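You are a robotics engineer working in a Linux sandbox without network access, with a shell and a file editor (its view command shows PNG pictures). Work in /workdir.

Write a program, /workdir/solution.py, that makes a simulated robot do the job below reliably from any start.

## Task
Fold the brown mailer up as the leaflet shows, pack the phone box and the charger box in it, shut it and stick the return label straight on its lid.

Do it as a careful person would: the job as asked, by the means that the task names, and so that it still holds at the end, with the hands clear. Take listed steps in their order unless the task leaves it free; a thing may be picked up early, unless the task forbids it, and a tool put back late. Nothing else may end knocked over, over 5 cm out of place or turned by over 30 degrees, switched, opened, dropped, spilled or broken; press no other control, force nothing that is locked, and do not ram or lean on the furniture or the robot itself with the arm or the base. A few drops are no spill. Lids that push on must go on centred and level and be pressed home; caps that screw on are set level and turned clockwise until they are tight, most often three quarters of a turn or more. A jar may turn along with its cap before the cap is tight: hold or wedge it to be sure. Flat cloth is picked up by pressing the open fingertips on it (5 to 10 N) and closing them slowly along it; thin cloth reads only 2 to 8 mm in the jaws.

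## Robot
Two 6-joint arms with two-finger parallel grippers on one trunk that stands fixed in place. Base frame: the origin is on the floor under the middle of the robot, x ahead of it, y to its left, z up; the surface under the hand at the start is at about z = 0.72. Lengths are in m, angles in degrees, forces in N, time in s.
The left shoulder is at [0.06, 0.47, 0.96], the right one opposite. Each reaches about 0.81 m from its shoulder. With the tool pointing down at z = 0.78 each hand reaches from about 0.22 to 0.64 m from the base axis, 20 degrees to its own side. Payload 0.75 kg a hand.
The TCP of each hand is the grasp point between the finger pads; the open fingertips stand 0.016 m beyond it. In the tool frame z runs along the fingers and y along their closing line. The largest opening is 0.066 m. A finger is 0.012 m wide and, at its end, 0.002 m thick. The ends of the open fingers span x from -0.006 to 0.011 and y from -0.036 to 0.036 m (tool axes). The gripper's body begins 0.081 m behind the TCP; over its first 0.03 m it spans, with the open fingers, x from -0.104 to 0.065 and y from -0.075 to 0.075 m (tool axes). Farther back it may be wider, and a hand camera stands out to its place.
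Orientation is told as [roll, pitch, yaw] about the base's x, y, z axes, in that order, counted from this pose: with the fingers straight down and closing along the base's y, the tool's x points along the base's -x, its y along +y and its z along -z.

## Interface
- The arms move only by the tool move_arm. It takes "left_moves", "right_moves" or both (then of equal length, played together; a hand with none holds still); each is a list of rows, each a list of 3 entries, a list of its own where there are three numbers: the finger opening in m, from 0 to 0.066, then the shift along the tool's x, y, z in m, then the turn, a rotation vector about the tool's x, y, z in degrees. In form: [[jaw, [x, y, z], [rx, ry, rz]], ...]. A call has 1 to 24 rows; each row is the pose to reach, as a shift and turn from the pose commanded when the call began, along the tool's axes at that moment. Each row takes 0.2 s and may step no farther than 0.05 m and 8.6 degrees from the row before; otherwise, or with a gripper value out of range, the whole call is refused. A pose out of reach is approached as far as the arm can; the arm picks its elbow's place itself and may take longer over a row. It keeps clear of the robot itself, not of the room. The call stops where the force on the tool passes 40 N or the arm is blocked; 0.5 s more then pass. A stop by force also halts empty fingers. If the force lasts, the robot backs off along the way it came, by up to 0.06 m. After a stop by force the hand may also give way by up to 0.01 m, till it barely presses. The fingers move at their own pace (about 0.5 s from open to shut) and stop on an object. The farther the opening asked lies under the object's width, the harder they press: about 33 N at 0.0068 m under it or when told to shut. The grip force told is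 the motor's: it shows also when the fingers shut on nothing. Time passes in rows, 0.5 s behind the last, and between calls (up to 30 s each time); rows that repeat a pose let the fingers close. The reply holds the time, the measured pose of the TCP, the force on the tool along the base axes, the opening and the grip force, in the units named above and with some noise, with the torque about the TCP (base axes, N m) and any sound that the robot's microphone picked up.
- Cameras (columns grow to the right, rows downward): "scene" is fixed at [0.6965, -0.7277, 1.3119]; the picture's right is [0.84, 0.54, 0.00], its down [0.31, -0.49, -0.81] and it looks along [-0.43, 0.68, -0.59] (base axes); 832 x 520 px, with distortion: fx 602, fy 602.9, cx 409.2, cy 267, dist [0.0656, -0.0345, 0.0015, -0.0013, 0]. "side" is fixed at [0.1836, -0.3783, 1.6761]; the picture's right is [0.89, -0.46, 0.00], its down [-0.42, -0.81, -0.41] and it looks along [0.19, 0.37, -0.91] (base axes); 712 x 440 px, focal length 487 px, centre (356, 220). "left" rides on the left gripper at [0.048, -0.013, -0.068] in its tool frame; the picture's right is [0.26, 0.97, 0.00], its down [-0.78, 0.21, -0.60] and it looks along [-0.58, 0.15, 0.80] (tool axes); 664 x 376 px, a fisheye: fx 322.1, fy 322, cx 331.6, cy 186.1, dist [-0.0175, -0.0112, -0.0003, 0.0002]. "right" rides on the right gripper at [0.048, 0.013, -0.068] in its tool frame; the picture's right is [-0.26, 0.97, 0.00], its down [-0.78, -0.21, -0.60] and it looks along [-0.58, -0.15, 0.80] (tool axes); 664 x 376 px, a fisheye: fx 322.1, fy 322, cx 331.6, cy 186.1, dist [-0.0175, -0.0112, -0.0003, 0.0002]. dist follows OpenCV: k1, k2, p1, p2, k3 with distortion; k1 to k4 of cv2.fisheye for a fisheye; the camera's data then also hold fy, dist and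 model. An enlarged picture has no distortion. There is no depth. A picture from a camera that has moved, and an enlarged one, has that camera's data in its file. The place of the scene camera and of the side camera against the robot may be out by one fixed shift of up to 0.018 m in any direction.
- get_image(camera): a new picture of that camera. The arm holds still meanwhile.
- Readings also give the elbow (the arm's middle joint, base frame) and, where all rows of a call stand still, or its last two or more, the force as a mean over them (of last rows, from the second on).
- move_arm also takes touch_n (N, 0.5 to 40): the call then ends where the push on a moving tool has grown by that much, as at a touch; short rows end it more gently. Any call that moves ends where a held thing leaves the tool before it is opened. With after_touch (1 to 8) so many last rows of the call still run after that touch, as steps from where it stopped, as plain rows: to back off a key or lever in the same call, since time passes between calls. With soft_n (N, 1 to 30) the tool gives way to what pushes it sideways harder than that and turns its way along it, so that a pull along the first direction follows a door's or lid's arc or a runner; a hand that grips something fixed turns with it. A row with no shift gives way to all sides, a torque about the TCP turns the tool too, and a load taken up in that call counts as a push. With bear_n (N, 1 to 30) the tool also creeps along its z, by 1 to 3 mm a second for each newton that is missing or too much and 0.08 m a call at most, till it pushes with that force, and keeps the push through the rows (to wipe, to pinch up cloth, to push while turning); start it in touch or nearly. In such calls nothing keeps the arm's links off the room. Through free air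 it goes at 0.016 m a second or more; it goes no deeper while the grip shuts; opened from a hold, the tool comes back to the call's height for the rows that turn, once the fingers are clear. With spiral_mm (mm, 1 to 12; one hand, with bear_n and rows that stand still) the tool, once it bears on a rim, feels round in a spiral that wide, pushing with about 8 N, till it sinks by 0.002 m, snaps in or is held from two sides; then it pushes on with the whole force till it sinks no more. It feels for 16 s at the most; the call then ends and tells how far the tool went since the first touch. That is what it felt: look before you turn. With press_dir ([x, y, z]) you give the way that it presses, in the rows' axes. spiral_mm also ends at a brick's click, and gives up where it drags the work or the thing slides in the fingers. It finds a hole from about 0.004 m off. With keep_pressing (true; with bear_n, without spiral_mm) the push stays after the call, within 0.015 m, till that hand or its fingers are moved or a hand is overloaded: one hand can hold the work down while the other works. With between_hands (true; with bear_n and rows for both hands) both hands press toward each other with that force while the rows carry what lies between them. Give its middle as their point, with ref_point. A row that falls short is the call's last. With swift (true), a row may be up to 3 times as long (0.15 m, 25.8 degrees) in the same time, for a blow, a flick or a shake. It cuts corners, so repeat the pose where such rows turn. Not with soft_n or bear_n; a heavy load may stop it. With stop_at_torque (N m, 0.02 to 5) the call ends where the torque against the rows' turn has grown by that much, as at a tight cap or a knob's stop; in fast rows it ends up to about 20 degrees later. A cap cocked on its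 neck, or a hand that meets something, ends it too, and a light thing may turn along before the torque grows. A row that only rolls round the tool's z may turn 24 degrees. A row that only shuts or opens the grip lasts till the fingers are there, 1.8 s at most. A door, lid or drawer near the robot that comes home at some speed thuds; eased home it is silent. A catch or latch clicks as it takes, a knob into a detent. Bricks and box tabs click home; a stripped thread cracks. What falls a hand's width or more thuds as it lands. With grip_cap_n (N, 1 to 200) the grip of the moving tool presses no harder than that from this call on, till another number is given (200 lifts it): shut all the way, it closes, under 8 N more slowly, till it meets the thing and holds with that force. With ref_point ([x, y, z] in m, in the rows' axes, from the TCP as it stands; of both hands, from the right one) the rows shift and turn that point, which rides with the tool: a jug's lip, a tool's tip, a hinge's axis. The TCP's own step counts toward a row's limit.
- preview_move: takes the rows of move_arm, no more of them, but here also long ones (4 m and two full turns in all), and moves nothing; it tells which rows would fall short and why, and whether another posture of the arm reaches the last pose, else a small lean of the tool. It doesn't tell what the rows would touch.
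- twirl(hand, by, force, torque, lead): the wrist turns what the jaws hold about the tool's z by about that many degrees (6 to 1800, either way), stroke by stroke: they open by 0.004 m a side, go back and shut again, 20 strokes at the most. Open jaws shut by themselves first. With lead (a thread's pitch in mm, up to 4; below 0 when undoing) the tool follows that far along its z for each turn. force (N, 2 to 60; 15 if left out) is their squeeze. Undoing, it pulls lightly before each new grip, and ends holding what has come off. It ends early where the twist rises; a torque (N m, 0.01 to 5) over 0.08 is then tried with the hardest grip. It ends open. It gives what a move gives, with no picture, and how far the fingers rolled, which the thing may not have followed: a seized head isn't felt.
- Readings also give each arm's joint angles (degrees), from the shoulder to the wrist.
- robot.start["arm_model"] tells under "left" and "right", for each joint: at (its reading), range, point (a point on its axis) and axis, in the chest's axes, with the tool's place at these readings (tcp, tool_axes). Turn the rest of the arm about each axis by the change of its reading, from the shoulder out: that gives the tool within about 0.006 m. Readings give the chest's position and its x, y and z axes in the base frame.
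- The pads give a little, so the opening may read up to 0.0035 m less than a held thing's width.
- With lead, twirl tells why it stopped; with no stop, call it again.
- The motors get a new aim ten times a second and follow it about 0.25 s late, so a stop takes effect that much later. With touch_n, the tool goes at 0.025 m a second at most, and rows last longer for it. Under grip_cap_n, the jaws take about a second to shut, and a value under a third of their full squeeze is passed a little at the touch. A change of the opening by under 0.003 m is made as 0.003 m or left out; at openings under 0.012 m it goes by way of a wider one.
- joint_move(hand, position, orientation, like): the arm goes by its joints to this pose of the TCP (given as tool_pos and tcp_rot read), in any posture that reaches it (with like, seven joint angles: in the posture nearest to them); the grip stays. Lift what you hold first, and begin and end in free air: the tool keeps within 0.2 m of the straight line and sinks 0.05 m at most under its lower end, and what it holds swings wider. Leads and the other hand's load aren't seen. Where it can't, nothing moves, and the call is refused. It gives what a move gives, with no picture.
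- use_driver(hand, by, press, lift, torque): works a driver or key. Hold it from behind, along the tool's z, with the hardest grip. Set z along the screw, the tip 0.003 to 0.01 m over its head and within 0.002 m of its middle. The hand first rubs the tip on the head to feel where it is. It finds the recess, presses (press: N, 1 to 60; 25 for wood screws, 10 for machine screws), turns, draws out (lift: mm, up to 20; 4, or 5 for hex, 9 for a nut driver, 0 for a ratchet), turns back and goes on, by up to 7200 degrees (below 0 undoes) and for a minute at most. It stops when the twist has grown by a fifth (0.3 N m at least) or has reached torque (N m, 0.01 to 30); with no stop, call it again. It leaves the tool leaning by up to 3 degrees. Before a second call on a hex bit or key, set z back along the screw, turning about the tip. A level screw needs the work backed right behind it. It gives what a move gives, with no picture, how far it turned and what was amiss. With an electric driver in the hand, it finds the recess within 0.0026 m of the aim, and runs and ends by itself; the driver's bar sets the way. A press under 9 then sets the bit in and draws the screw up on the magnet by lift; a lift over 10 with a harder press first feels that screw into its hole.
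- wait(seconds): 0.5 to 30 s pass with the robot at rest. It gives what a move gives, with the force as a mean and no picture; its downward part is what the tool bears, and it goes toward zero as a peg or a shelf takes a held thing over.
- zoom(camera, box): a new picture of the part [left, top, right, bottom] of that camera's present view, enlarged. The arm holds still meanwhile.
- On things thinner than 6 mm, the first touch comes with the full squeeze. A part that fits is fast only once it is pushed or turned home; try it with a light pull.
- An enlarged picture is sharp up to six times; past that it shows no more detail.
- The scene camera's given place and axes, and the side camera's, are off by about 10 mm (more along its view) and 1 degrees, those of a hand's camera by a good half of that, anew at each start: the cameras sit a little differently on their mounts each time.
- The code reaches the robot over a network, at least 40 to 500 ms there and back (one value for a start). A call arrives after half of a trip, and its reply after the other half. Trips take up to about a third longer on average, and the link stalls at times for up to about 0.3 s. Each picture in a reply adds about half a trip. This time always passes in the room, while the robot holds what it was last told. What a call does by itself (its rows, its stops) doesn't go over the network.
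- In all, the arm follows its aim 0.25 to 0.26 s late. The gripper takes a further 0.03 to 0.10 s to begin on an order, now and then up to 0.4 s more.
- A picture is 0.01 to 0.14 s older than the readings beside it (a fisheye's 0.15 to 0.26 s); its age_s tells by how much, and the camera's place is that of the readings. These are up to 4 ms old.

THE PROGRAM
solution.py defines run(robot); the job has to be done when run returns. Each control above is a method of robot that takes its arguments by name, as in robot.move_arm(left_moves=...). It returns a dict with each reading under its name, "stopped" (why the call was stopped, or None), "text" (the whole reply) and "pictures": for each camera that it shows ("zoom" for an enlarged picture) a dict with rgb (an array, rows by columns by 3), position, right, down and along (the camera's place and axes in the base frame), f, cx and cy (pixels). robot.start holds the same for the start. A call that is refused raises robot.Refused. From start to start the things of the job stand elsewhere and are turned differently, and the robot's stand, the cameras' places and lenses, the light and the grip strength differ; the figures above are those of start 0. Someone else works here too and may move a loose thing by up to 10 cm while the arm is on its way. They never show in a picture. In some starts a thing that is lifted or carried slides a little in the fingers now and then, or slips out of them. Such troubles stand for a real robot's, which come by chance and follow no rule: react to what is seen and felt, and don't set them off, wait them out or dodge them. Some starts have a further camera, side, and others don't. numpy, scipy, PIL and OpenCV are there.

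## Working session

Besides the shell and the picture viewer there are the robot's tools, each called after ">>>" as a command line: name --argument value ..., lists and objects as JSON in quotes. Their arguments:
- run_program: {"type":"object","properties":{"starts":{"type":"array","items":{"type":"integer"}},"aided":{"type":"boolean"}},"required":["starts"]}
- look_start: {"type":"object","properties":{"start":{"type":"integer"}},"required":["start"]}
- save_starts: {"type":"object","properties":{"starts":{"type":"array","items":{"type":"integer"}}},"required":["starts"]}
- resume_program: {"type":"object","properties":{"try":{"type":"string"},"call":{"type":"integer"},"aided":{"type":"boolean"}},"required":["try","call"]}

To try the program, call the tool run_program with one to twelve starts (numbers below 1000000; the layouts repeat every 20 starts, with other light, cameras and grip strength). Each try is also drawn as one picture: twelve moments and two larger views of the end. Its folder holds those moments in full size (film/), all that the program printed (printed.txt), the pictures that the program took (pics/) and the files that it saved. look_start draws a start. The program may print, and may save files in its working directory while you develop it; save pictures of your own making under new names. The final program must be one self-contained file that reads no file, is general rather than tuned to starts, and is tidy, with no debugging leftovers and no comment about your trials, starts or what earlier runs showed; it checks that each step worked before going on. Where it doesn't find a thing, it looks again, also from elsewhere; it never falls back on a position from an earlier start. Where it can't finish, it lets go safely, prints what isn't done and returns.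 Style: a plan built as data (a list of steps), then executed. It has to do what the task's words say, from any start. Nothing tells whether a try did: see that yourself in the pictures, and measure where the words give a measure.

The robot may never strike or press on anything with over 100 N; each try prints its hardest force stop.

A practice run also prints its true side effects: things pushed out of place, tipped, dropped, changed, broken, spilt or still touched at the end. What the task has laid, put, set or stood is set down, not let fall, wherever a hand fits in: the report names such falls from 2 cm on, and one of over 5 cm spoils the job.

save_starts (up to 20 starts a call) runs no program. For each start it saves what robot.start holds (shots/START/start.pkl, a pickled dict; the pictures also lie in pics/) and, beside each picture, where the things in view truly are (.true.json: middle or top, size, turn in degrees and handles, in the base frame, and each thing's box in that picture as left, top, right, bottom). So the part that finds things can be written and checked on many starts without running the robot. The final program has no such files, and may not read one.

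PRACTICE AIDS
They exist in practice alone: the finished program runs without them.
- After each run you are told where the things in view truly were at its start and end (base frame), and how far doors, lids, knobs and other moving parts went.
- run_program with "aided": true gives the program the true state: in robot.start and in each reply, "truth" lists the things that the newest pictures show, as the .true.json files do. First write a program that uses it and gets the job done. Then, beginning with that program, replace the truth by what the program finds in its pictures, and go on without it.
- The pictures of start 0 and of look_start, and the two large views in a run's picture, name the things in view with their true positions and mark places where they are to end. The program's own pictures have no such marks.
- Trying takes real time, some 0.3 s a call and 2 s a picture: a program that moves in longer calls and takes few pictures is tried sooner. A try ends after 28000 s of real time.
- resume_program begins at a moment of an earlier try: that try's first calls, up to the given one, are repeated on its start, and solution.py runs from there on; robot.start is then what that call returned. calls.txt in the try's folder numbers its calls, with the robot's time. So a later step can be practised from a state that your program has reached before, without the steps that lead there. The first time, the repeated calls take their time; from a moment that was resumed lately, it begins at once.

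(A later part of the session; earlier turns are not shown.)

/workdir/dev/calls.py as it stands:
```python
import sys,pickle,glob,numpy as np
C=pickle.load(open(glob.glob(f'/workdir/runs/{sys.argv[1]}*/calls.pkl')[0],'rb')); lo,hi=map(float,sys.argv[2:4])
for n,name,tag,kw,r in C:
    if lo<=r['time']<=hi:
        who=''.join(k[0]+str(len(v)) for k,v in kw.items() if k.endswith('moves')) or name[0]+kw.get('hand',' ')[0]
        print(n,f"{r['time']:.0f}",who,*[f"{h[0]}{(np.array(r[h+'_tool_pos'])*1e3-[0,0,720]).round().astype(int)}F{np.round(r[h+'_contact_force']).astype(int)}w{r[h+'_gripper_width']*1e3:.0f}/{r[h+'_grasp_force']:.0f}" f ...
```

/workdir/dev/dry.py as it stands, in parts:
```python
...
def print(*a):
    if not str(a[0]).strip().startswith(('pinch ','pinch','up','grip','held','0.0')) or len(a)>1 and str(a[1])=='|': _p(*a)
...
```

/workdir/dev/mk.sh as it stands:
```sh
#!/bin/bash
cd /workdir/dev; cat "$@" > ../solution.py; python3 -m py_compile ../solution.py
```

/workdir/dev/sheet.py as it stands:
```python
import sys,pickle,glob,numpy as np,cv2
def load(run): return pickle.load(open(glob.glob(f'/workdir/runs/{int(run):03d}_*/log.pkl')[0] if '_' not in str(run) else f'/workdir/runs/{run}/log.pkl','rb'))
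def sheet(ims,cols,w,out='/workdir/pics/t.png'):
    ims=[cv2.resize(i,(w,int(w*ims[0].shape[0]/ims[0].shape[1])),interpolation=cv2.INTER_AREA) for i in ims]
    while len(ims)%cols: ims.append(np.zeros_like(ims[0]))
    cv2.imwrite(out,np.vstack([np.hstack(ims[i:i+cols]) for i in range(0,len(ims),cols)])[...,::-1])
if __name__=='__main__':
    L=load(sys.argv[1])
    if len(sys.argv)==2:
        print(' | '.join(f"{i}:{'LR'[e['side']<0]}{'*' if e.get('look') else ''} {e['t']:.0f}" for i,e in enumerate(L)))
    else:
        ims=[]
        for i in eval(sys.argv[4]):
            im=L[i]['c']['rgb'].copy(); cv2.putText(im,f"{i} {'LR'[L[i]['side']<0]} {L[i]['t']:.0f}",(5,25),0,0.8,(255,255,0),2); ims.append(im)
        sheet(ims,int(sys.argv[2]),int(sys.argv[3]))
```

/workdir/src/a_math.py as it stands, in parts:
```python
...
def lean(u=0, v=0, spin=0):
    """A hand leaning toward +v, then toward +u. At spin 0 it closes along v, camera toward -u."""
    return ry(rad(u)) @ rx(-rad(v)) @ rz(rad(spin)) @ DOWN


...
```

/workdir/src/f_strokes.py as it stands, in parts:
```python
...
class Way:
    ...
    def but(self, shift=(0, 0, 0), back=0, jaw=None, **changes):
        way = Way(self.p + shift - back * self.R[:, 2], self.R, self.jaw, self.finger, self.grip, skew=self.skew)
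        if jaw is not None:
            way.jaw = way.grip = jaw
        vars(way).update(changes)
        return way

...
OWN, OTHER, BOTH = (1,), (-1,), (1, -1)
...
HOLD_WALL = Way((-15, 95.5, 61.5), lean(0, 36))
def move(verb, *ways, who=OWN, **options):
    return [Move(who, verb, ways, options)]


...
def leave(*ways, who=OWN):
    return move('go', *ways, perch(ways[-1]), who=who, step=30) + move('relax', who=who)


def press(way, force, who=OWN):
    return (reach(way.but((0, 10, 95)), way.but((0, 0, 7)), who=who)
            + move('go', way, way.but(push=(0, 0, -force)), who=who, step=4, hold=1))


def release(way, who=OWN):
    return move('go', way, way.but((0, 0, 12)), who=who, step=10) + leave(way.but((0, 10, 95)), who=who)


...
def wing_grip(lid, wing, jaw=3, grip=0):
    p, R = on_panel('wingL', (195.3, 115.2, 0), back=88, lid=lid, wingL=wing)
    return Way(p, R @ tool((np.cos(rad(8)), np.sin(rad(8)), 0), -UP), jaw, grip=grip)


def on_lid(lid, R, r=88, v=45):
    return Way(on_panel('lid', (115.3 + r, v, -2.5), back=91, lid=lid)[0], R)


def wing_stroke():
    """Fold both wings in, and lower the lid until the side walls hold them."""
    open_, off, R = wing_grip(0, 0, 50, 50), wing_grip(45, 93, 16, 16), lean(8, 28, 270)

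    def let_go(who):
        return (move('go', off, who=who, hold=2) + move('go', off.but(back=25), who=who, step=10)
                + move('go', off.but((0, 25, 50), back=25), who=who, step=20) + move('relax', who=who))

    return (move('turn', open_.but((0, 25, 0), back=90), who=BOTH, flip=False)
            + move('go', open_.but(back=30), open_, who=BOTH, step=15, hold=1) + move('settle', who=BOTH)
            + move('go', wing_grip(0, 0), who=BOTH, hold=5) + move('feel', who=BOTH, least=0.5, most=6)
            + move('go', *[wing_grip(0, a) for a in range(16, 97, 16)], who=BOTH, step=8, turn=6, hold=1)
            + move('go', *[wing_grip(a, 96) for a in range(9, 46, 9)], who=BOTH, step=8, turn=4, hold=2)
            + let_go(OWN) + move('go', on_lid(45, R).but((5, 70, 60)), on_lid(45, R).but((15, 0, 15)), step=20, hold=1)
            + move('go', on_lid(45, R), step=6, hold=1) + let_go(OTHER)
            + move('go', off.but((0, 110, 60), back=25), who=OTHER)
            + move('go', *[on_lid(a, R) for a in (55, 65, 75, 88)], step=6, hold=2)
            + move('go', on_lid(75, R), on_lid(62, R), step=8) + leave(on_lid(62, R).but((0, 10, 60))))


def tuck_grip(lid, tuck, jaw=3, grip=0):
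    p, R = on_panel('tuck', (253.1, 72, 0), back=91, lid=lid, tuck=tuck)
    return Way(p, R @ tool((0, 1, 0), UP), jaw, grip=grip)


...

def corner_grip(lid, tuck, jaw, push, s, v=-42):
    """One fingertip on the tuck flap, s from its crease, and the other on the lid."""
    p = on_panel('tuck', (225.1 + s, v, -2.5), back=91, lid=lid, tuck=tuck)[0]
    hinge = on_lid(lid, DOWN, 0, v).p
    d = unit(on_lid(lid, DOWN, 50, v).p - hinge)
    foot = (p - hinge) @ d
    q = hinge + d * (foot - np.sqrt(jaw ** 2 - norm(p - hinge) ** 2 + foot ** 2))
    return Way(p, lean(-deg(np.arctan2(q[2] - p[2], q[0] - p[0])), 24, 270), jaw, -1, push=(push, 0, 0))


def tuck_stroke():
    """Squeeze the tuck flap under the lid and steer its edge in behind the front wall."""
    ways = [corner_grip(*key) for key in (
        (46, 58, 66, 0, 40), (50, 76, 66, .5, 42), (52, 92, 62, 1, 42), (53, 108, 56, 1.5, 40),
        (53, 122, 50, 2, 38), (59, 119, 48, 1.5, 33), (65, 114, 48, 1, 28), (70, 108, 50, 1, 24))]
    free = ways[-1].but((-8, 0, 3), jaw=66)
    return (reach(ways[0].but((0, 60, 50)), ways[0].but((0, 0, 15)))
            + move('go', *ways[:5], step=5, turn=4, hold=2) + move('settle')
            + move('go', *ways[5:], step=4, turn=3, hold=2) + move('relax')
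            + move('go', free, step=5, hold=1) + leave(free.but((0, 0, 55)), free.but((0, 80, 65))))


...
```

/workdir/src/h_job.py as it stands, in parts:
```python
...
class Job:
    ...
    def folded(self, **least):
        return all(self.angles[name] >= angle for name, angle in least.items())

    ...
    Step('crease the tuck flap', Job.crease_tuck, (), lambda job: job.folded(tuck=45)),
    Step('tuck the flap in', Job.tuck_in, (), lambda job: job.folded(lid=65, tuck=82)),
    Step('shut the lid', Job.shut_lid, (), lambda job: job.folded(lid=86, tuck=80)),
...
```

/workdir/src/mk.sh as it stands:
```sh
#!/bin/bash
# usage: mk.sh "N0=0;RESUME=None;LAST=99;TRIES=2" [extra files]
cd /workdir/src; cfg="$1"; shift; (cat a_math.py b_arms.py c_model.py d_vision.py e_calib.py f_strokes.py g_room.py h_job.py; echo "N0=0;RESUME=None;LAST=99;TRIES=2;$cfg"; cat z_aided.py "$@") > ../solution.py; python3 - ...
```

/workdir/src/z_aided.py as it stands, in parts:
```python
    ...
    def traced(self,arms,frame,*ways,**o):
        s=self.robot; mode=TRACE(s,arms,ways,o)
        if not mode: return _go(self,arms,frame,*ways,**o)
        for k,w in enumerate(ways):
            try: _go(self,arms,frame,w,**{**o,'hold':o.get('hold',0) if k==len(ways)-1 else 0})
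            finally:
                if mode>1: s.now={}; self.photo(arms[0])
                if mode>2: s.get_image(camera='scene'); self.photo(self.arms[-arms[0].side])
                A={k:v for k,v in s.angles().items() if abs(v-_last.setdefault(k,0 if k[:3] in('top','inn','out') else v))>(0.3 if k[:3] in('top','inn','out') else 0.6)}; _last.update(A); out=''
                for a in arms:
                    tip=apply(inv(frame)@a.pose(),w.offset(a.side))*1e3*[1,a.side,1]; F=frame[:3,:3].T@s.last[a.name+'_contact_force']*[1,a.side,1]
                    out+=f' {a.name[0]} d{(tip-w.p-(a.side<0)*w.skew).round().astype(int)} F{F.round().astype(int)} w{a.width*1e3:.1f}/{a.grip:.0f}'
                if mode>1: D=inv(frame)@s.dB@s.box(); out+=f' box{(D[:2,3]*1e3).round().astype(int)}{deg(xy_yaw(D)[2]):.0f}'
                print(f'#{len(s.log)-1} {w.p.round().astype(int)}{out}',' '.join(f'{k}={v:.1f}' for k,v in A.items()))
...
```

```bash
cd /workdir; python3 dev/sheet.py 71; python3 - <<'E'
import sys; sys.path.insert(0,'dev')
from sheet import *
L=load(71); L=[e for e in L if e.get('look')]
sheet([e['c']['rgb'] for e in L[2:]],2,600)
E
python3 dev/calls.py 071 1197 1252 | tail -22
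```

```text
0:L 1112 | 1:L* 1150 | 2:R* 1150 | 3:L 1153 | 4:L* 1197 | 5:R* 1197 | 6:L* 1252 | 7:R* 1252 | 8:L* 1309 | 9:R* 1309 | 10:L* 1351 | 11:R* 1351
599 1204 jr l[437 170 253]F[-4  3 -1]w50/0 r[ 395 -138  249]F[-5 -4  0]w50/0 
600 1206 l8r8 l[429 129 157]F[1 0 2]w50/0 r[ 400 -104  158]F[0 0 2]w50/0 
601 1208 r2 l[429 129 157]F[0 0 2]w50/0 r[ 398 -104  157]F[6 6 0]w50/0 
602 1209 r2 l[428 129 156]F[0 0 2]w50/0 r[ 399 -104  158]F[ 0 -1 -2]w50/0 
603 1211 l6r6 l[428 129 155]F[1 2 4]w2/32 r[ 399 -104  158]F[2 1 0]w2/33 
604 1216 l19r19 l[397 102 156]F[-4  4 -2]w2/33 r[374 -69 160]F[-4 -5  0]w2/33 
605 1220 l17r17 l[346 115 113]F[ 0 -1  2]w2/33 r[311 -60 113]F[0 2 3]w2/33 
606 1221 l3 l[345 117 112]F[ 1 -4 -3]w16/0 r[311 -60 113]F[1 1 2]w2/32 
607 1223 l3 l[327 119 129]F[ 2 -3 -3]w16/0 r[311 -60 113]F[0 1 2]w2/33 
608 1224 l3 l[330 144 179]F[ 0 -4 -2]w16/0 r[311 -60 113]F[ 0 -1  3]w2/33 
609 1229 l21 l[372  70 156]F[-4  4  1]w0/25 r[310 -61 113]F[0 1 2]w2/32 
610 1231 l5 l[362  72 146]F[ 6 -4  3]w0/25 r[310 -61 112]F[0 1 3]w2/33 
611 1232 r3 l[362  72 145]F[ 5 -3  0]w0/25 r[309 -62 111]F[ 0  5 -3]w16/0 
612 1234 r3 l[362  72 145]F[ 5 -3  1]w0/25 r[292 -61 128]F[ 1  5 -3]w16/0 
613 1235 r3 l[362  72 145]F[ 4 -3  0]w0/25 r[287 -84 179]F[ 1  5 -3]w16/0 
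614 1237 r3 l[361  72 145]F[ 4 -2  0]w0/24 r[ 278 -169  187]F[ 1  5 -2]w16/0 
615 1240 l15 l[331  71  85]F[0 0 6]w0/25 r[ 278 -170  188]F[ 0  5 -1]w16/0 
616 1242 l6 l[341  73 119]F[ 0  0 -3]w0/25 r[ 278 -170  188]F[-1  5 -1]w16/0 
617 1245 l8 l[367 222 164]F[ 5 -2 -2]w0/25 r[ 278 -170  188]F[ 1  3 -1]w16/0 
618 1246 l1 l[366 222 164]F[ 3 -2 -1]w66/0 r[ 278 -170  188]F[ 0  3 -2]w16/0 
619 1248 jl l[379 272 179]F[ 0  0 -3]w66/0 r[ 278 -171  188]F[ 0  2 -1]w16/0 
620 1249 r1 l[380 272 179]F[ 0  0 -3]w66/0 r[ 278 -172  188]F[ 0  0 -2]w66/0 
```

View /workdir/pics/t.png

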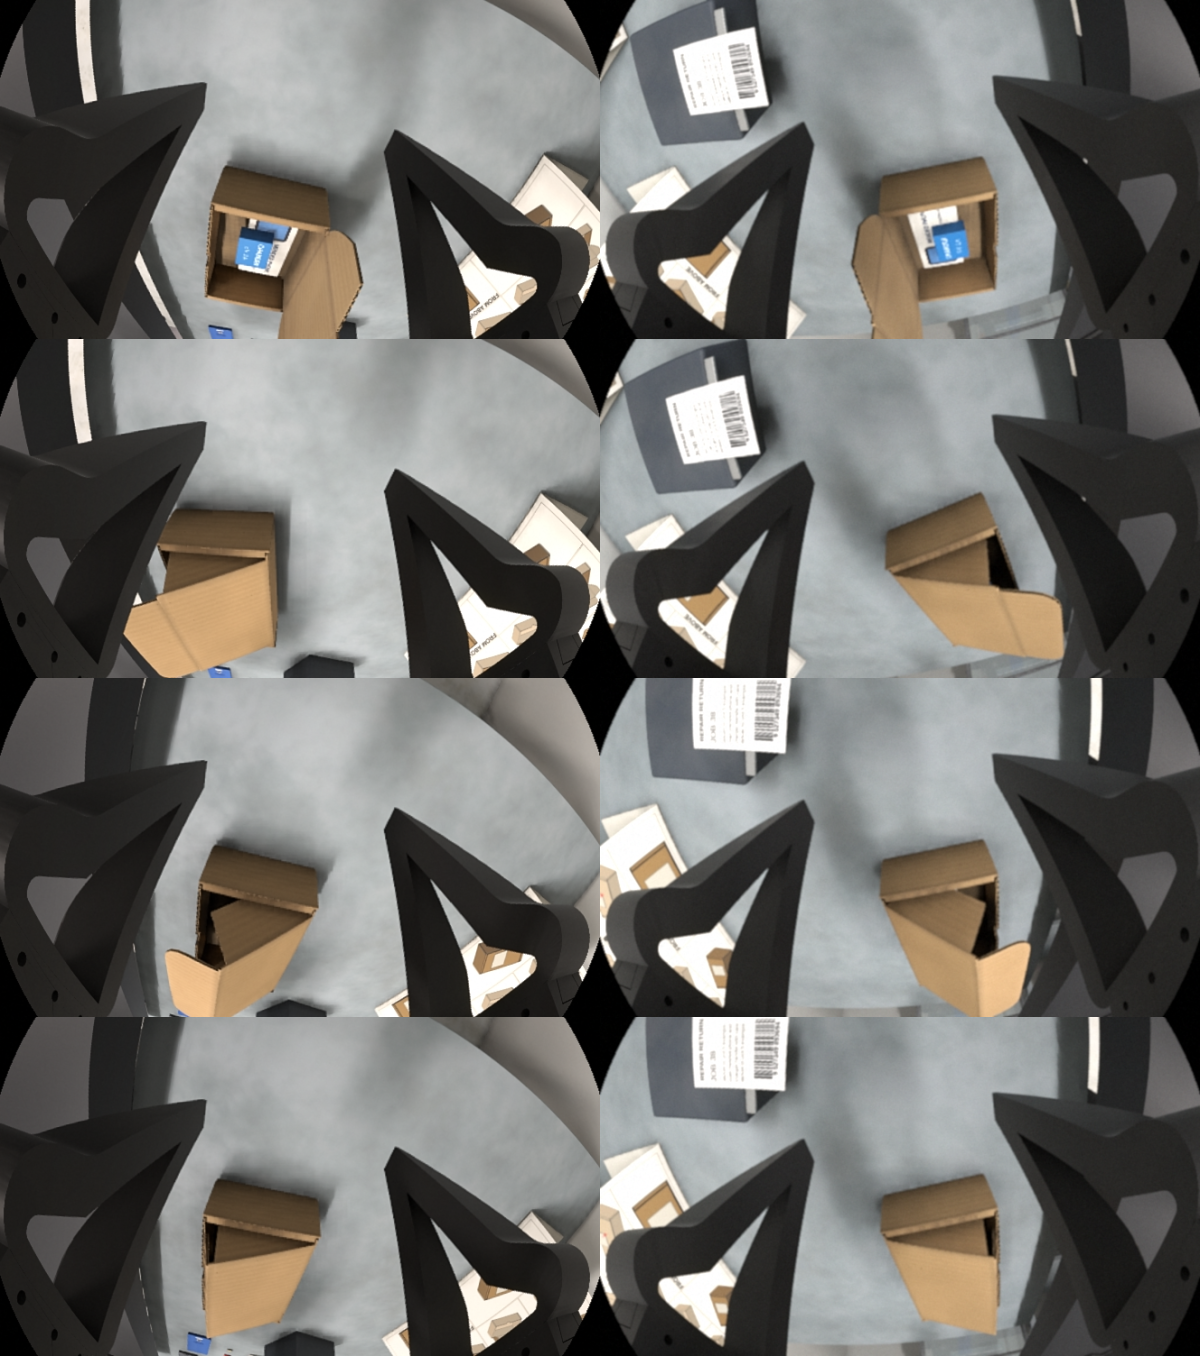

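```bash
cd /workdir/src; python3 - <<'E'
s=open('z_aided.py').read()
s=s.replace("abs(v-_last.setdefault(k,0 if k[:3] in('top','inn','out') else v))>(0.3 if k[:3] in('top','inn','out') else 0.6)","abs(v-_last.setdefault(k,v))>1.5")
open('z_aided.py','w').write(s)
s=open('h_job.py').read()
s=s.replace("job.folded(lid=65, tuck=82)","job.folded(lid=60, tuck=82)")
open('h_job.py','w').write(s)
E
./mk.sh "RESUME=('071',11);LAST=11;TRIES=1;TRACE=lambda s,arms,ways,o:3*(len(arms)==1)"; python3 -c "
import pickle;print(pickle.load(open('../runs/071_start4/ck11.pkl','rb'))['n'])"; grep -n "^59[3-6]\|^5[3-6] " ../runs/071_start4/calls.txt
```

```text
595
53:53 90.2 s move_arm
54:54 92.0 s move_arm
55:55 92.2 s get_image
56:56 92.6 s get_image
593:593 1196.8 s joint_move
594:594 1197.0 s get_image
595:595 1197.4 s get_image
596:596 1199.2 s move_arm
```

>>> resume_program --try "071_start4" --call 595 --aided true

```text
start 4: the program ran to its end; ended at 1282 s after 90 calls; force stops 0; side effects: none; picture: runs/072_start4/film.png
truly, at the start (base frame, m): brown mailer middle [0.294, 0.004, 0.721], turned -84.0 degrees; phone box middle [0.471, 0.245, 0.729], turned 47.0 degrees; brown mailer inside top [0.298, 0.004, 0.723], turned -84.0 degrees; charger box middle [0.588, 0.176, 0.729], turned 5.0 degrees; return label middle [0.452, -0.274, 0.795], turned -110.0 degrees; brown mailer right outer wall middle [0.307, -0.124, 0.721], turned to -0.0 degrees (shut 90.0, open 0.0); brown mailer right wall top middle [0.31, -0.157, 0.721], turned to 0.0 degrees (shut 90.0, open 0.0); brown mailer right back ear middle [0.39, -0.107, 0.721], turned to 0.0 degrees (shut 90.0, open 0.0); brown mailer right inner wall middle [0.314, -0.189, 0.721],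 turned to 0.0 degrees (shut 90.0, open 0.0); brown mailer right front ear middle [0.222, -0.124, 0.721], turned to -0.0 degrees (shut 90.0, open 0.0); brown mailer left back ear middle [0.367, 0.131, 0.721], turned to 0.0 degrees (shut 90.0, open 0.0); brown mailer left lid wing middle [0.454, 0.129, 0.721], turned to 0.0 degrees (shut 90.0, open 0.0); brown mailer back wall middle [0.38, 0.012, 0.721], turned to -0.0 degrees (shut 90.0, open 0.0); brown mailer right lid wing middle [0.476, -0.088, 0.721], turned to 0.0 degrees (shut 90.0, open 0.0); brown mailer left inner wall middle [0.275, 0.196, 0.721], turned to 0.0 degrees (shut 90.0, open 0.0); brown mailer left wall top middle [0.278, 0.164, 0.721], turned to 0.0 degrees (shut 90.0, open 0.0)
truly, at the end (base frame, m): brown mailer middle [0.325, 0.02, 0.721], turned -84.0 degrees; phone box middle [0.335, 0.022, 0.732], turned -84.0 degrees; brown mailer inside top [0.329, 0.02, 0.723], turned -84.0 degrees; charger box middle [0.32, 0.022, 0.75], turned -82.0 degrees; return label middle [0.452, -0.274, 0.795], turned -110.0 degrees; brown mailer right wall top middle [0.335, -0.075, 0.78], turned to 93.7 degrees (shut 90.0, open 0.0); brown mailer right lid wing middle [0.329, -0.068, 0.781], turned to 88.3 degrees (shut 90.0, open 0.0); brown mailer left wall top middle [0.316, 0.115, 0.781], turned to 86.0 degrees (shut 90.0, open 0.0); brown mailer left lid wing middle [0.312, 0.107, 0.781], turned to 88.3 degrees (shut 90.0, open 0.0); brown mailer right outer wall middle [0.335, -0.078, 0.751], turned to 89.5 degrees (shut 90.0, open 0.0); brown mailer right inner wall middle [0.334, -0.071, 0.751], turned to 85.6 degrees (shut 90.0, open 0.0); brown mailer left outer wall middle [0.315, 0.118,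 0.751], turned to 89.5 degrees (shut 90.0, open 0.0); brown mailer left inner wall middle [0.316, 0.111, 0.752], turned to 93.3 degrees (shut 90.0, open 0.0); label feeder middle [0.493, -0.289, 0.757], turned -110.0 degrees; silver charging socket middle [0.355, -0.405, 0.722], turned -90.0 degrees; blue battery cover middle [0.275, -0.41, 0.724], turned -90.0 degrees
truly, parts that move: brown mailer right outer wall turns from 90 (shut) to 0 (open) degrees: -0 at the start, -0 to 89.6 on the way, 89.5 at the end; brown mailer right wall top turns from 90 (shut) to 0 (open) degrees: 0 at the start, 0 to 95 on the way, 93.7 at the end; brown mailer right back ear turns from 90 (shut) to 0 (open) degrees: 0 at the start, 0 to 89.5 on the way, 89.5 at the end; brown mailer right inner wall turns from 90 (shut) to 0 (open) degrees: 0 at the start, 0 to 85.6 on the way, 85.6 at the end; brown mailer right front ear turns from 90 (shut) to 0 (open) degrees: -0 at the start, -0 to 89.5 on the way, 89.5 at the end; brown mailer left back ear turns from 90 (shut) to 0 (open) degrees: 0 at the start, 0 to 89.5 on the way, 89.5 at the end; brown mailer left lid wing turns from 90 (shut) to 0 (open) degrees: 0 at the start, -1 to 95.3 on the way, 88.3 at the end; brown mailer back wall turns from 90 (shut) to 0 (open) degrees: -0 at the start, -0 to 91.3 on the way, 91.3 at the end
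11 fold the lid's wings in @596
  plan 3 opt0 [0.354 0.015] -8 tow=None gap 99 margin 23 lee 8
#1 [-16  86 100] l d[-2  0 -2] F[ 1 -3 -4] w15.8/0 box[3 1]0 
#3 [-36  86 115] l d[-1  1  0] F[ 2 -3 -3] w15.8/0 box[3 1]0 
#5 [-36 111 165] l d[-1 -1  0] F[ 0 -4 -2] w15.8/0 box[3 1]0 back=91.3
#7 [ -1 115 183] l d[ 0  2 -1] F[-4  1  0] w0.0/24 box[3 1]0 
#9 [  9  45 138] l d[0 0 0] F[-5  2  0] w0.0/24 box[3 1]0 
#11 [ -6  45 123] l d[7 1 5] F[ 7 -2  2] w0.0/25 box[3 1]0 
#13 [-16  86 100] r d[-2 -1 -1] F[ 0 -4 -2] w15.8/0 box[2 1]0 wingR=87.3
#15 [-36  86 115] r d[-1  0 -1] F[ 0 -5 -3] w15.8/0 box[2 1]1 
#17 [-36 111 165] r d[-2 -2  1] F[ 0 -5 -3] w15.8/0 box[1 2]1 
#19 [-36 196 175] r d[-1 -1  2] F[-1 -4 -1] w15.8/0 box[1 2]1 
#21 [-16  45 111] l d[3 1 3] F[ 5 -3  0] w0.0/25 box[-23   0]11 lid=35.2
#23 [-24  45  98] l d[7 0 5] F[2 1 7] w0.0/24 box[-27   0]13 lid=41.9
#25 [-29  45  84] l d[ 5 -2  6] F[1 0 6] w0.0/25 box[-27   0]13 lid=59.4
#27 [-32  45  64] l d[ 1 -3  5] F[ 1 -2  6] w0.0/24 box[-27   0]13 lid=84.5
#29 [-29  45  84] l d[ 1 -1  0] F[ 0 -1 -3] w0.0/24 box[-27   0]13 lid=66.9
#31 [-22  45 102] l d[ 1  0 -1] F[ 0  0 -3] w0.0/25 box[-27   0]13 
#33 [-22  55 162] l d[ 0  0 -2] F[ 1  0 -3] w0.0/25 box[-27   0]13 
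#35 [-15 195 145] l d[ 0  0 -1] F[ 5 -2 -2] w0.0/24 box[-27   0]13 
  1281s lid=67 wingL=88 wingR=88 | moved [-27.  -0.] 13.0
DONE @ 685 {'brown mailer': ([0.325, 0.02, 0.721], -84.0, 0), 'phone box': ([0.335, 0.022, 0.732], -84.0, 0), 'charger box': ([0.32, 0.022, 0.75], -82.0, 0), 'return label': ([0.452, -0.274, 0.795], -110.0, 0)}
real 90
```

```bash
cd /workdir/src; python3 - <<'E'
s=open('f_strokes.py').read()
s=s.replace("def on_lid(lid, R, r=88, v=45):","def on_lid(lid, R, r=92, v=20):")
a=s.index("            + let_go(OWN) + move('go', on_lid(45, R)"); b=s.index("def tuck_grip")
s=s[:a]+'''            + let_go(OWN) + move('go', lid[0].but((5, 90, 60)), lid[0].but((15, 0, 15)), step=20, hold=1)
            + move('go', lid[0], step=6, hold=1) + let_go(OTHER) + move('go', off.but((0, 110, 60), back=25), who=OTHER)
            + press(HOLD_WALL, 15, OTHER) + move('go', *lid[1:], lid[-1].but(push=(0, 0, -4)), step=6, hold=2)
            + move('dwell', seconds=5) + move('go', lid[3], lid[1], step=8) + leave(lid[1].but((0, 10, 60)))
            + release(HOLD_WALL, OTHER))


'''+s[b:]
s=s.replace("""    open_, off, R = wing_grip(0, 0, 50, 50), wing_grip(45, 93, 16, 16), lean(8, 28, 270)
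""","""    open_, off = wing_grip(0, 0, 50, 50), wing_grip(48, 93, 16, 16)
    lid = [on_lid(a, lean(8, 28, 270)) for a in (48, 58, 68, 78, 88)]
""").replace("for a in range(9, 46, 9)]","for a in range(8, 49, 8)]")
s=s.replace("def corner_grip(lid, tuck, jaw, push, s, v=-42):","def corner_grip(lid, tuck, jaw, s, inward, down, v=-42):").replace("push=(push, 0, 0))","push=(inward, 0, -down))")
s=s.replace("""        (46, 58, 66, 0, 40), (50, 76, 66, .5, 42), (52, 92, 62, 1, 42), (53, 108, 56, 1.5, 40),
        (53, 122, 50, 2, 38), (59, 119, 48, 1.5, 33), (65, 114, 48, 1, 28), (70, 108, 50, 1, 24))]""","""        (46, 58, 66, 40, 0, 0), (50, 76, 66, 42, 0.5, 0), (52, 92, 62, 42, 1, 0), (53, 108, 56, 40, 1.5, 0),
        (53, 122, 50, 38, 2, 0), (59, 119, 48, 33, 1.5, 1), (65, 114, 48, 28, 1, 2), (70, 108, 50, 24, 1, 4),
        (76, 101, 52, 19, 0, 5))]""")
open('f_strokes.py','w').write(s)
E
./mk.sh "RESUME=('071',11);LAST=99;TRIES=1;TRACE=lambda s,arms,ways,o:2*(s.tag=='tuck the flap in' and arms[0].side>0 and o.get('step',9)<6)"
```

```text
(no output)
```

>>> resume_program --try "071_start4" --call 595 --aided true

```text
start 4: the program ran to its end; ended at 1519 s after 178 calls; force stops 0; side effects: none; picture: runs/073_start4/film.png
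truly, at the start (base frame, m): brown mailer middle [0.294, 0.004, 0.721], turned -84.0 degrees; phone box middle [0.471, 0.245, 0.729], turned 47.0 degrees; brown mailer inside top [0.298, 0.004, 0.723], turned -84.0 degrees; charger box middle [0.588, 0.176, 0.729], turned 5.0 degrees; return label middle [0.452, -0.274, 0.795], turned -110.0 degrees; brown mailer right outer wall middle [0.307, -0.124, 0.721], turned to -0.0 degrees (shut 90.0, open 0.0); brown mailer right wall top middle [0.31, -0.157, 0.721], turned to 0.0 degrees (shut 90.0, open 0.0); brown mailer right back ear middle [0.39, -0.107, 0.721], turned to 0.0 degrees (shut 90.0, open 0.0); brown mailer right inner wall middle [0.314, -0.189, 0.721], turned to 0.0 degrees (shut 90.0, open 0.0); brown mailer right front ear middle [0.222, -0.124, 0.721], turned to -0.0 degrees (shut 90.0, open 0.0); brown mailer left back ear middle [0.367, 0.131, 0.721], turned to 0.0 degrees (shut 90.0, open 0.0); brown mailer left lid wing middle [0.454, 0.129, 0.721], turned to 0.0 degrees (shut 90.0, open 0.0); brown mailer back wall middle [0.38, 0.012, 0.721], turned to -0.0 degrees (shut 90.0, open 0.0); brown mailer right lid wing middle [0.476, -0.088, 0.721], turned to 0.0 degrees (shut 90.0, open 0.0); brown mailer left inner wall middle [0.275, 0.196, 0.721], turned to 0.0 degrees (shut 90.0, open 0.0); brown mailer left wall top middle [0.278, 0.164, 0.721], turned to 0.0 degrees (shut 90.0, open 0.0)
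truly, at the end (base frame, m): brown mailer middle [0.391, -0.002, 0.721], turned -87.0 degrees; phone box middle [0.4, 0.002, 0.732], turned -87.0 degrees; brown mailer inside top [0.395, -0.002, 0.723], turned -87.0 degrees; charger box middle [0.385, 0.003, 0.75], turned -86.0 degrees; return label middle [0.395, -0.026, 0.781], turned -87.0 degrees; label feeder middle [0.493, -0.289, 0.757], turned -110.0 degrees; brown mailer right wall top middle [0.396, -0.097, 0.78], turned to 93.9 degrees (shut 90.0, open 0.0); brown mailer left wall top middle [0.385, 0.093, 0.781], turned to 85.7 degrees (shut 90.0, open 0.0); brown mailer right outer wall middle [0.396, -0.1, 0.751], turned to 89.6 degrees (shut 90.0, open 0.0); brown mailer right lid wing middle [0.396, -0.089, 0.756], turned to 88.9 degrees (shut 90.0, open 0.0); brown mailer left outer wall middle [0.385, 0.096, 0.751], turned to 89.5 degrees (shut 90.0, open 0.0); brown mailer right inner wall middle [0.396, -0.093, 0.751], turned to 85.4 degrees (shut 90.0, open 0.0); brown mailer left lid wing middle [0.386, 0.085, 0.757], turned to 88.9 degrees (shut 90.0, open 0.0); brown mailer left inner wall middle [0.386, 0.089, 0.752], turned to 93.6 degrees (shut 90.0, open 0.0); silver charging socket middle [0.355, -0.405, 0.722], turned -90.0 degrees; white display middle [0.425, -0.43, 0.722], turned -90.0 degrees
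truly, parts that move: brown mailer right outer wall turns from 90 (shut) to 0 (open) degrees: -0 at the start, -0 to 90.3 on the way, 89.6 at the end; brown mailer right wall top turns from 90 (shut) to 0 (open) degrees: 0 at the start, 0 to 94.8 on the way, 93.9 at the end; brown mailer right back ear turns from 90 (shut) to 0 (open) degrees: 0 at the start, 0 to 89.5 on the way, 89.5 at the end; brown mailer right inner wall turns from 90 (shut) to 0 (open) degrees: 0 at the start, 0 to 86.1 on the way, 85.4 at the end; brown mailer right front ear turns from 90 (shut) to 0 (open) degrees: -0 at the start, -0 to 89.5 on the way, 89.5 at the end; brown mailer left back ear turns from 90 (shut) to 0 (open) degrees: 0 at the start, 0 to 89.5 on the way, 89.5 at the end; brown mailer left lid wing turns from 90 (shut) to 0 (open) degrees: 0 at the start, -1 to 96 on the way, 88.9 at the end; brown mailer back wall turns from 90 (shut) to 0 (open) degrees: -0 at the start, -0 to 91.3 on the way, 91.2 at the end
11 fold the lid's wings in @596
  plan 23 opt0 [0.354 0.015] -8 tow=None gap 99 margin 7 lee 2
  1274s lid=69 wingL=88 wingR=88 | moved [-1.  1.] 0.0
12 crease the tuck flap @633
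  plan 3 opt0 [0.353 0.016] -8 tow=None gap 96 margin 54 lee 15
  1329s lid=46 tuck=59 | moved [2. 0.] 0.0
13 tuck the flap in @656
#4 [-64 -42 127] l d[0 1 1] F[-1  0  4] w65.8/0 box[0 0]0 
#5 [-65 -42 106] l d[-1  1  1] F[ 3 -4  0] w65.9/0 box[0 0]0 lid=53.6 tuck=71.9
#6 [-58 -42  93] l d[-1  0  0] F[ 2 -4 -1] w62.2/1 box[0 0]0 lid=57.7 tuck=88.0
#7 [-48 -42  87] l d[-3  0  0] F[-3  1  4] w56.2/2 box[ 0 -1]0 tuck=104.5
#8 [-39 -42  87] l d[-3  0 -1] F[-9  5  2] w49.0/2 box[ 1 -1]0 back=88.6 lid=59.6 tuck=117.5
#9 [-43 -42  82] l d[5 1 2] F[ 3 -5 -1] w46.4/2 box[ 1 -1]0 tuck=123.4
#10 [-47 -42  77] l d[8 1 5] F[ 4 -4  2] w46.7/3 box[ 1 -1]0 
#11 [-51 -42  72] l d[4 2 0] F[ 0 -1  6] w50.9/3 box[ 1 -1]0 lid=71.2 tuck=113.5
#12 [-55 -42  66] l d[ 2  3 -3] F[ 0 -1  6] w51.2/5 box[ 1 -1]0 back=91.2 lid=78.6 tuck=109.0
#13 [-63 -42  69] l d[-1  1 -3] F[ 4 -5 -3] w65.9/0 box[ 1 -1]0 tuck=98.8
  1378s lid=78 tuck=99 | moved [ 1. -1.] 0.0
14 shut the lid @693
  1402s lid=91 tuck=88 | moved [0. 0.] 0.0
15 stick the label on @708
label (0, 22, False) 0
  plan 27 opt0 [0.39 0.  ] 0 tow=0 gap 99 margin 26 lee 15
  1436s  | moved [-0. -4.] 0.0
  plan 1 opt0 [ 0.394 -0.004] 2 tow=None gap 99 margin 30 lee 14
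  1487s  | moved [-1. -1.] 0.0
  1518s  | moved [ 0. -0.] 0.0
DONE @ 773 {'brown mailer': ([0.391, -0.002, 0.721], -87.0, 0), 'phone box': ([0.4, 0.002, 0.732], -87.0, 0), 'charger box': ([0.385, 0.003, 0.75], -86.0, 0), 'return label': ([0.395, -0.026, 0.781], -87.0, 2)}
real 227
```

View /workdir/runs/073_start4/film.png

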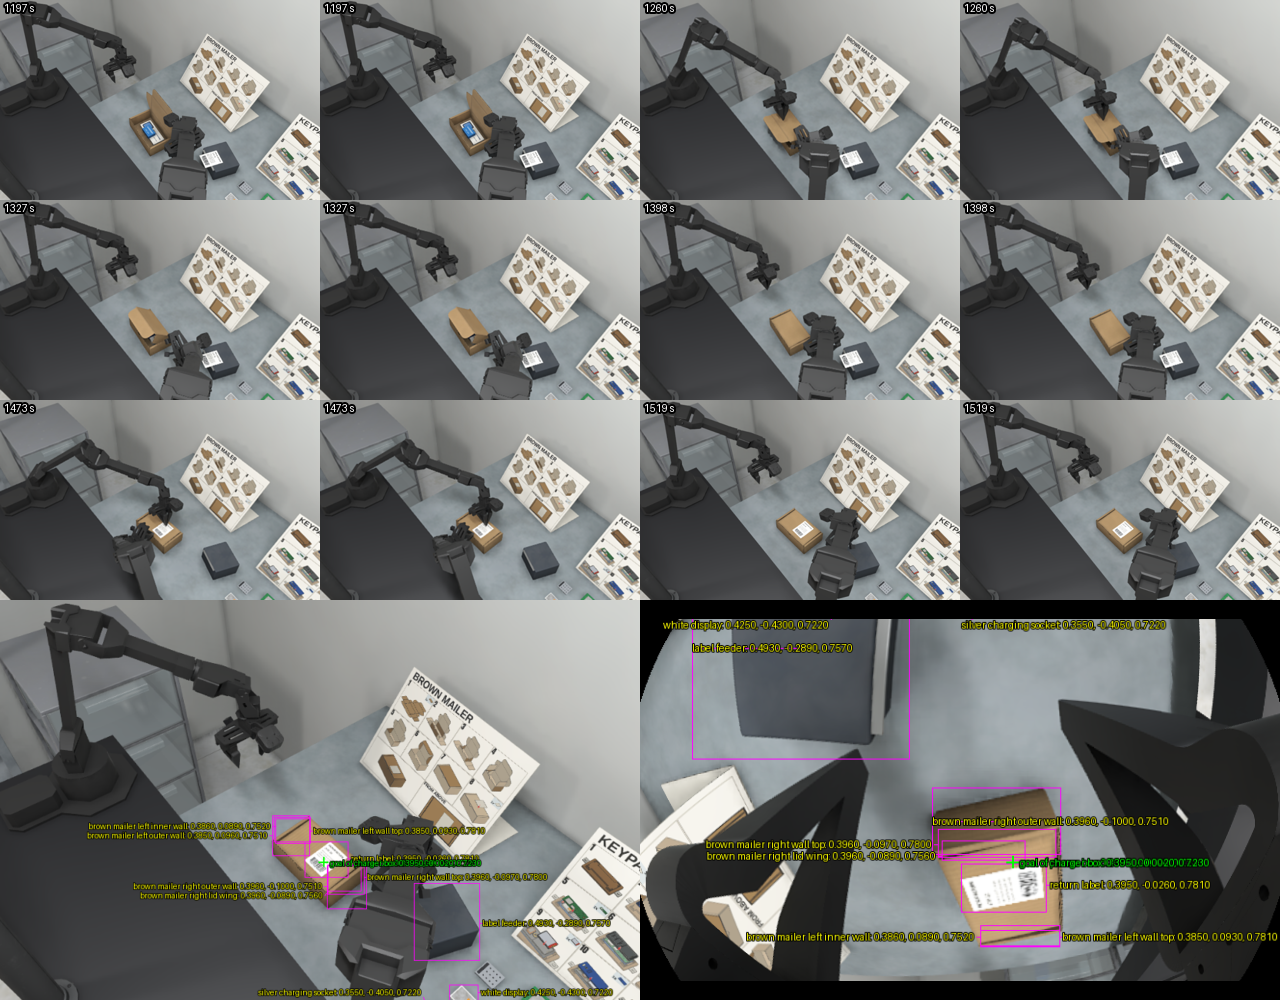

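```bash
cd /workdir; cat runs/061_start9/printed.txt | head -40; ls runs/061_start9/film runs/061_start9 | head -40; python3 dev/sheet.py 061_start9
```

```text
0 find the mailer @1
survey 16 [0.6 0.3 0.3 0.3 0.2 0.2 0.5 0.2 0.4 0.3 0.2 0.6 0.4 0.3 0.2 0.4]
dB [-2.245  0.838  1.385]
  60s  | moved [-0. -0.] 0.0
1 raise the front wall @46
  plan 33 opt0 [0.325 0.02 ] -20 tow=0 gap 23 margin 7 lee 15
  94s  | moved [ 7. -4.] -1.0
  plan 8 opt0 [0.328 0.017] -22 tow=None gap 33 margin 6 lee 14
  113s front_earL=13 | moved [2. 1.] 2.0
  202s front=86 front_earL=-2 front_earR=-10 | moved [1. 1.] -1.0
2 raise the back wall @108
  plan 34 opt0 [0.29 0.03] -16 tow=0 gap 22 margin 41 lee 9
  229s  | moved [5. 1.] -2.0
  plan 18 opt1 [0.297 0.029] -18 tow=None gap 19 margin 35 lee 7
  250s back_earL=12 | moved [ 2. -6.] 1.0
  342s front=111 back=83 wingR=-18 | moved [-42.  76.] -27.0
  plan 1200 opt0 [0.325 0.04 ] -8 tow=1 gap 22 margin 48 lee 23
   ! 380 ["right hand out of reach, approached as far as the arm can: row 10 (row 10: the arm would meet the robot's body; short by 0.025 m and 0.0 degrees)"]
   ! 383 ["right hand out of reach, approached as far as the arm can: row 5 (row 5: the arm would meet the robot's body; short by 0.005 m and 0.0 degrees)"]
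  396s front=105 back=12 front_earR=3 wingR=-8 | moved [-57.  58.] -33.0
  plan 1098 opt0 [0.279 0.107] -42 tow=None gap -18 margin -19 lee 10
   ! 437 ["right hand out of reach, approached as far as the arm can: row 11 (row 11: the arm would meet the robot's body; short by 0.025 m and 0.0 degrees)"]
   ! 439 ["right hand out of reach, approached as far as the arm can: row 4 (row 4: the arm would meet the robot's body; short by 0.006 m and 0.0 degrees)"]
  TROUBLE the left hand does not hold what it should [('raise_wall', 1221), ('work_at', 1210)]
  458s front_earR=6 | moved [-0. -0.] 0.0
  plan 36 opt0 [0.29 0.03] -16 tow=0 gap 22 margin 45 lee 9
  488s front=101 back=6 | moved [-26.  63.] -30.0
  plan 60 opt0 [0.29 0.03] -16 tow=0 gap 22 margin 45 lee 9
  517s  | moved [-24.  65.] -32.0
  plan 105 opt0 [0.29 0.03] -16 tow=0 gap 22 margin 45 lee 9
  545s  | moved [-21.  69.] -35.0
  plan 1304 opt1 [0.29  0.093] -47 tow=None gap -24 margin -21 lee 5
   ! 555 ["right hand out of reach, approached as far as the arm can: row 10 (row 10: the arm would meet the robot's body; short by 0.004 m and 0.0 degrees)"]
   ! 557 ["right hand out of reach, approached as far as the arm can: row 4 (row 4: the arm would meet the robot's body; short by 0.007 m and 0.0 degrees)"]
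   ! 572 ["right hand out of reach, approached as far as the arm can: row 1 (row 1: the arm would meet the robot's body; short by 0.008 m and 1.0 degrees)"]
  638s front=98 back=83 back_earL=-1 | moved [1. 7.] 1.0
FAILED raise the back wall
real 469
runs/061_start9:
calls.txt
ck00.pkl
ck01.pkl
ck02.pkl
film
film.png
log.pkl
pics
printed.txt
solution.py

runs/061_start9/film:
00_0s.png
01_23s.png
02_49s.png
03_75s.png
04_100s.png
05_126s.png
06_195s.png
07_244s.png
08_307s.png
09_428s.png
10_527s.png
11_638s.png
0:L 6 | 1:L 10 | 2:L 12 | 3:L 14 | 4:L 17 | 5:L 20 | 6:L 23 | 7:L 28 | 8:R 32 | 9:R 35 | 10:R 37 | 11:R 39 | 12:R 43 | 13:R 45 | 14:R 49 | 15:R 54 | 16:L* 60 | 17:R* 60 | 18:L 62 | 19:L 64 | 20:R 65 | 21:L* 94 | 22:R* 94 | 23:L* 113 | 24:R* 113 | 25:L* 202 | 26:R* 202 | 27:L* 229 | 28:R* 229 | 29:L* 250 | 30:R* 250 | 31:L* 342 | 32:R* 342 | 33:L* 396 | 34:R* 396 | 35:L 442 | 36:R 442 | 37:L* 458 | 38:R* 458 | 39:L* 488 | 40:R* 488 | 41:L* 517 | 42:R* 517 | 43:L* 545 | 44:R* 545 | 45:L* 638 | 46:R* 638
```

```bash
cd /workdir; python3 - <<'E'
import sys; sys.path.insert(0,'dev')
from sheet import *
L=load('061_start9')
f=[cv2.imread(f'runs/061_start9/film/{n}.png')[...,::-1] for n in('07_244s','08_307s')]
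f=[cv2.resize(i[60:440,130:800],(664,376)) for i in f]
sheet(f+[L[i]['c']['rgb'] for i in (29,30,31,32)],2,664)
E
sed -n 128,150p runs/061_start9/calls.txt
```

```text
128 234.3 s move_arm
129 235.3 s move_arm
130 236.2 s move_arm
131 237.2 s move_arm
132 238.9 s move_arm
133 240.3 s move_arm
134 242.5 s move_arm
135 243.8 s move_arm
136 245.0 s move_arm
137 247.1 s move_arm
138 249.3 s joint_move
139 250.1 s joint_move
140 250.1 s get_image
141 250.2 s get_image
142 253.7 s joint_move
143 254.9 s move_arm
144 257.9 s joint_move
145 260.9 s move_arm
146 261.9 s move_arm
147 262.8 s move_arm
148 264.6 s move_arm
149 267.1 s move_arm
150 268.1 s move_arm
```

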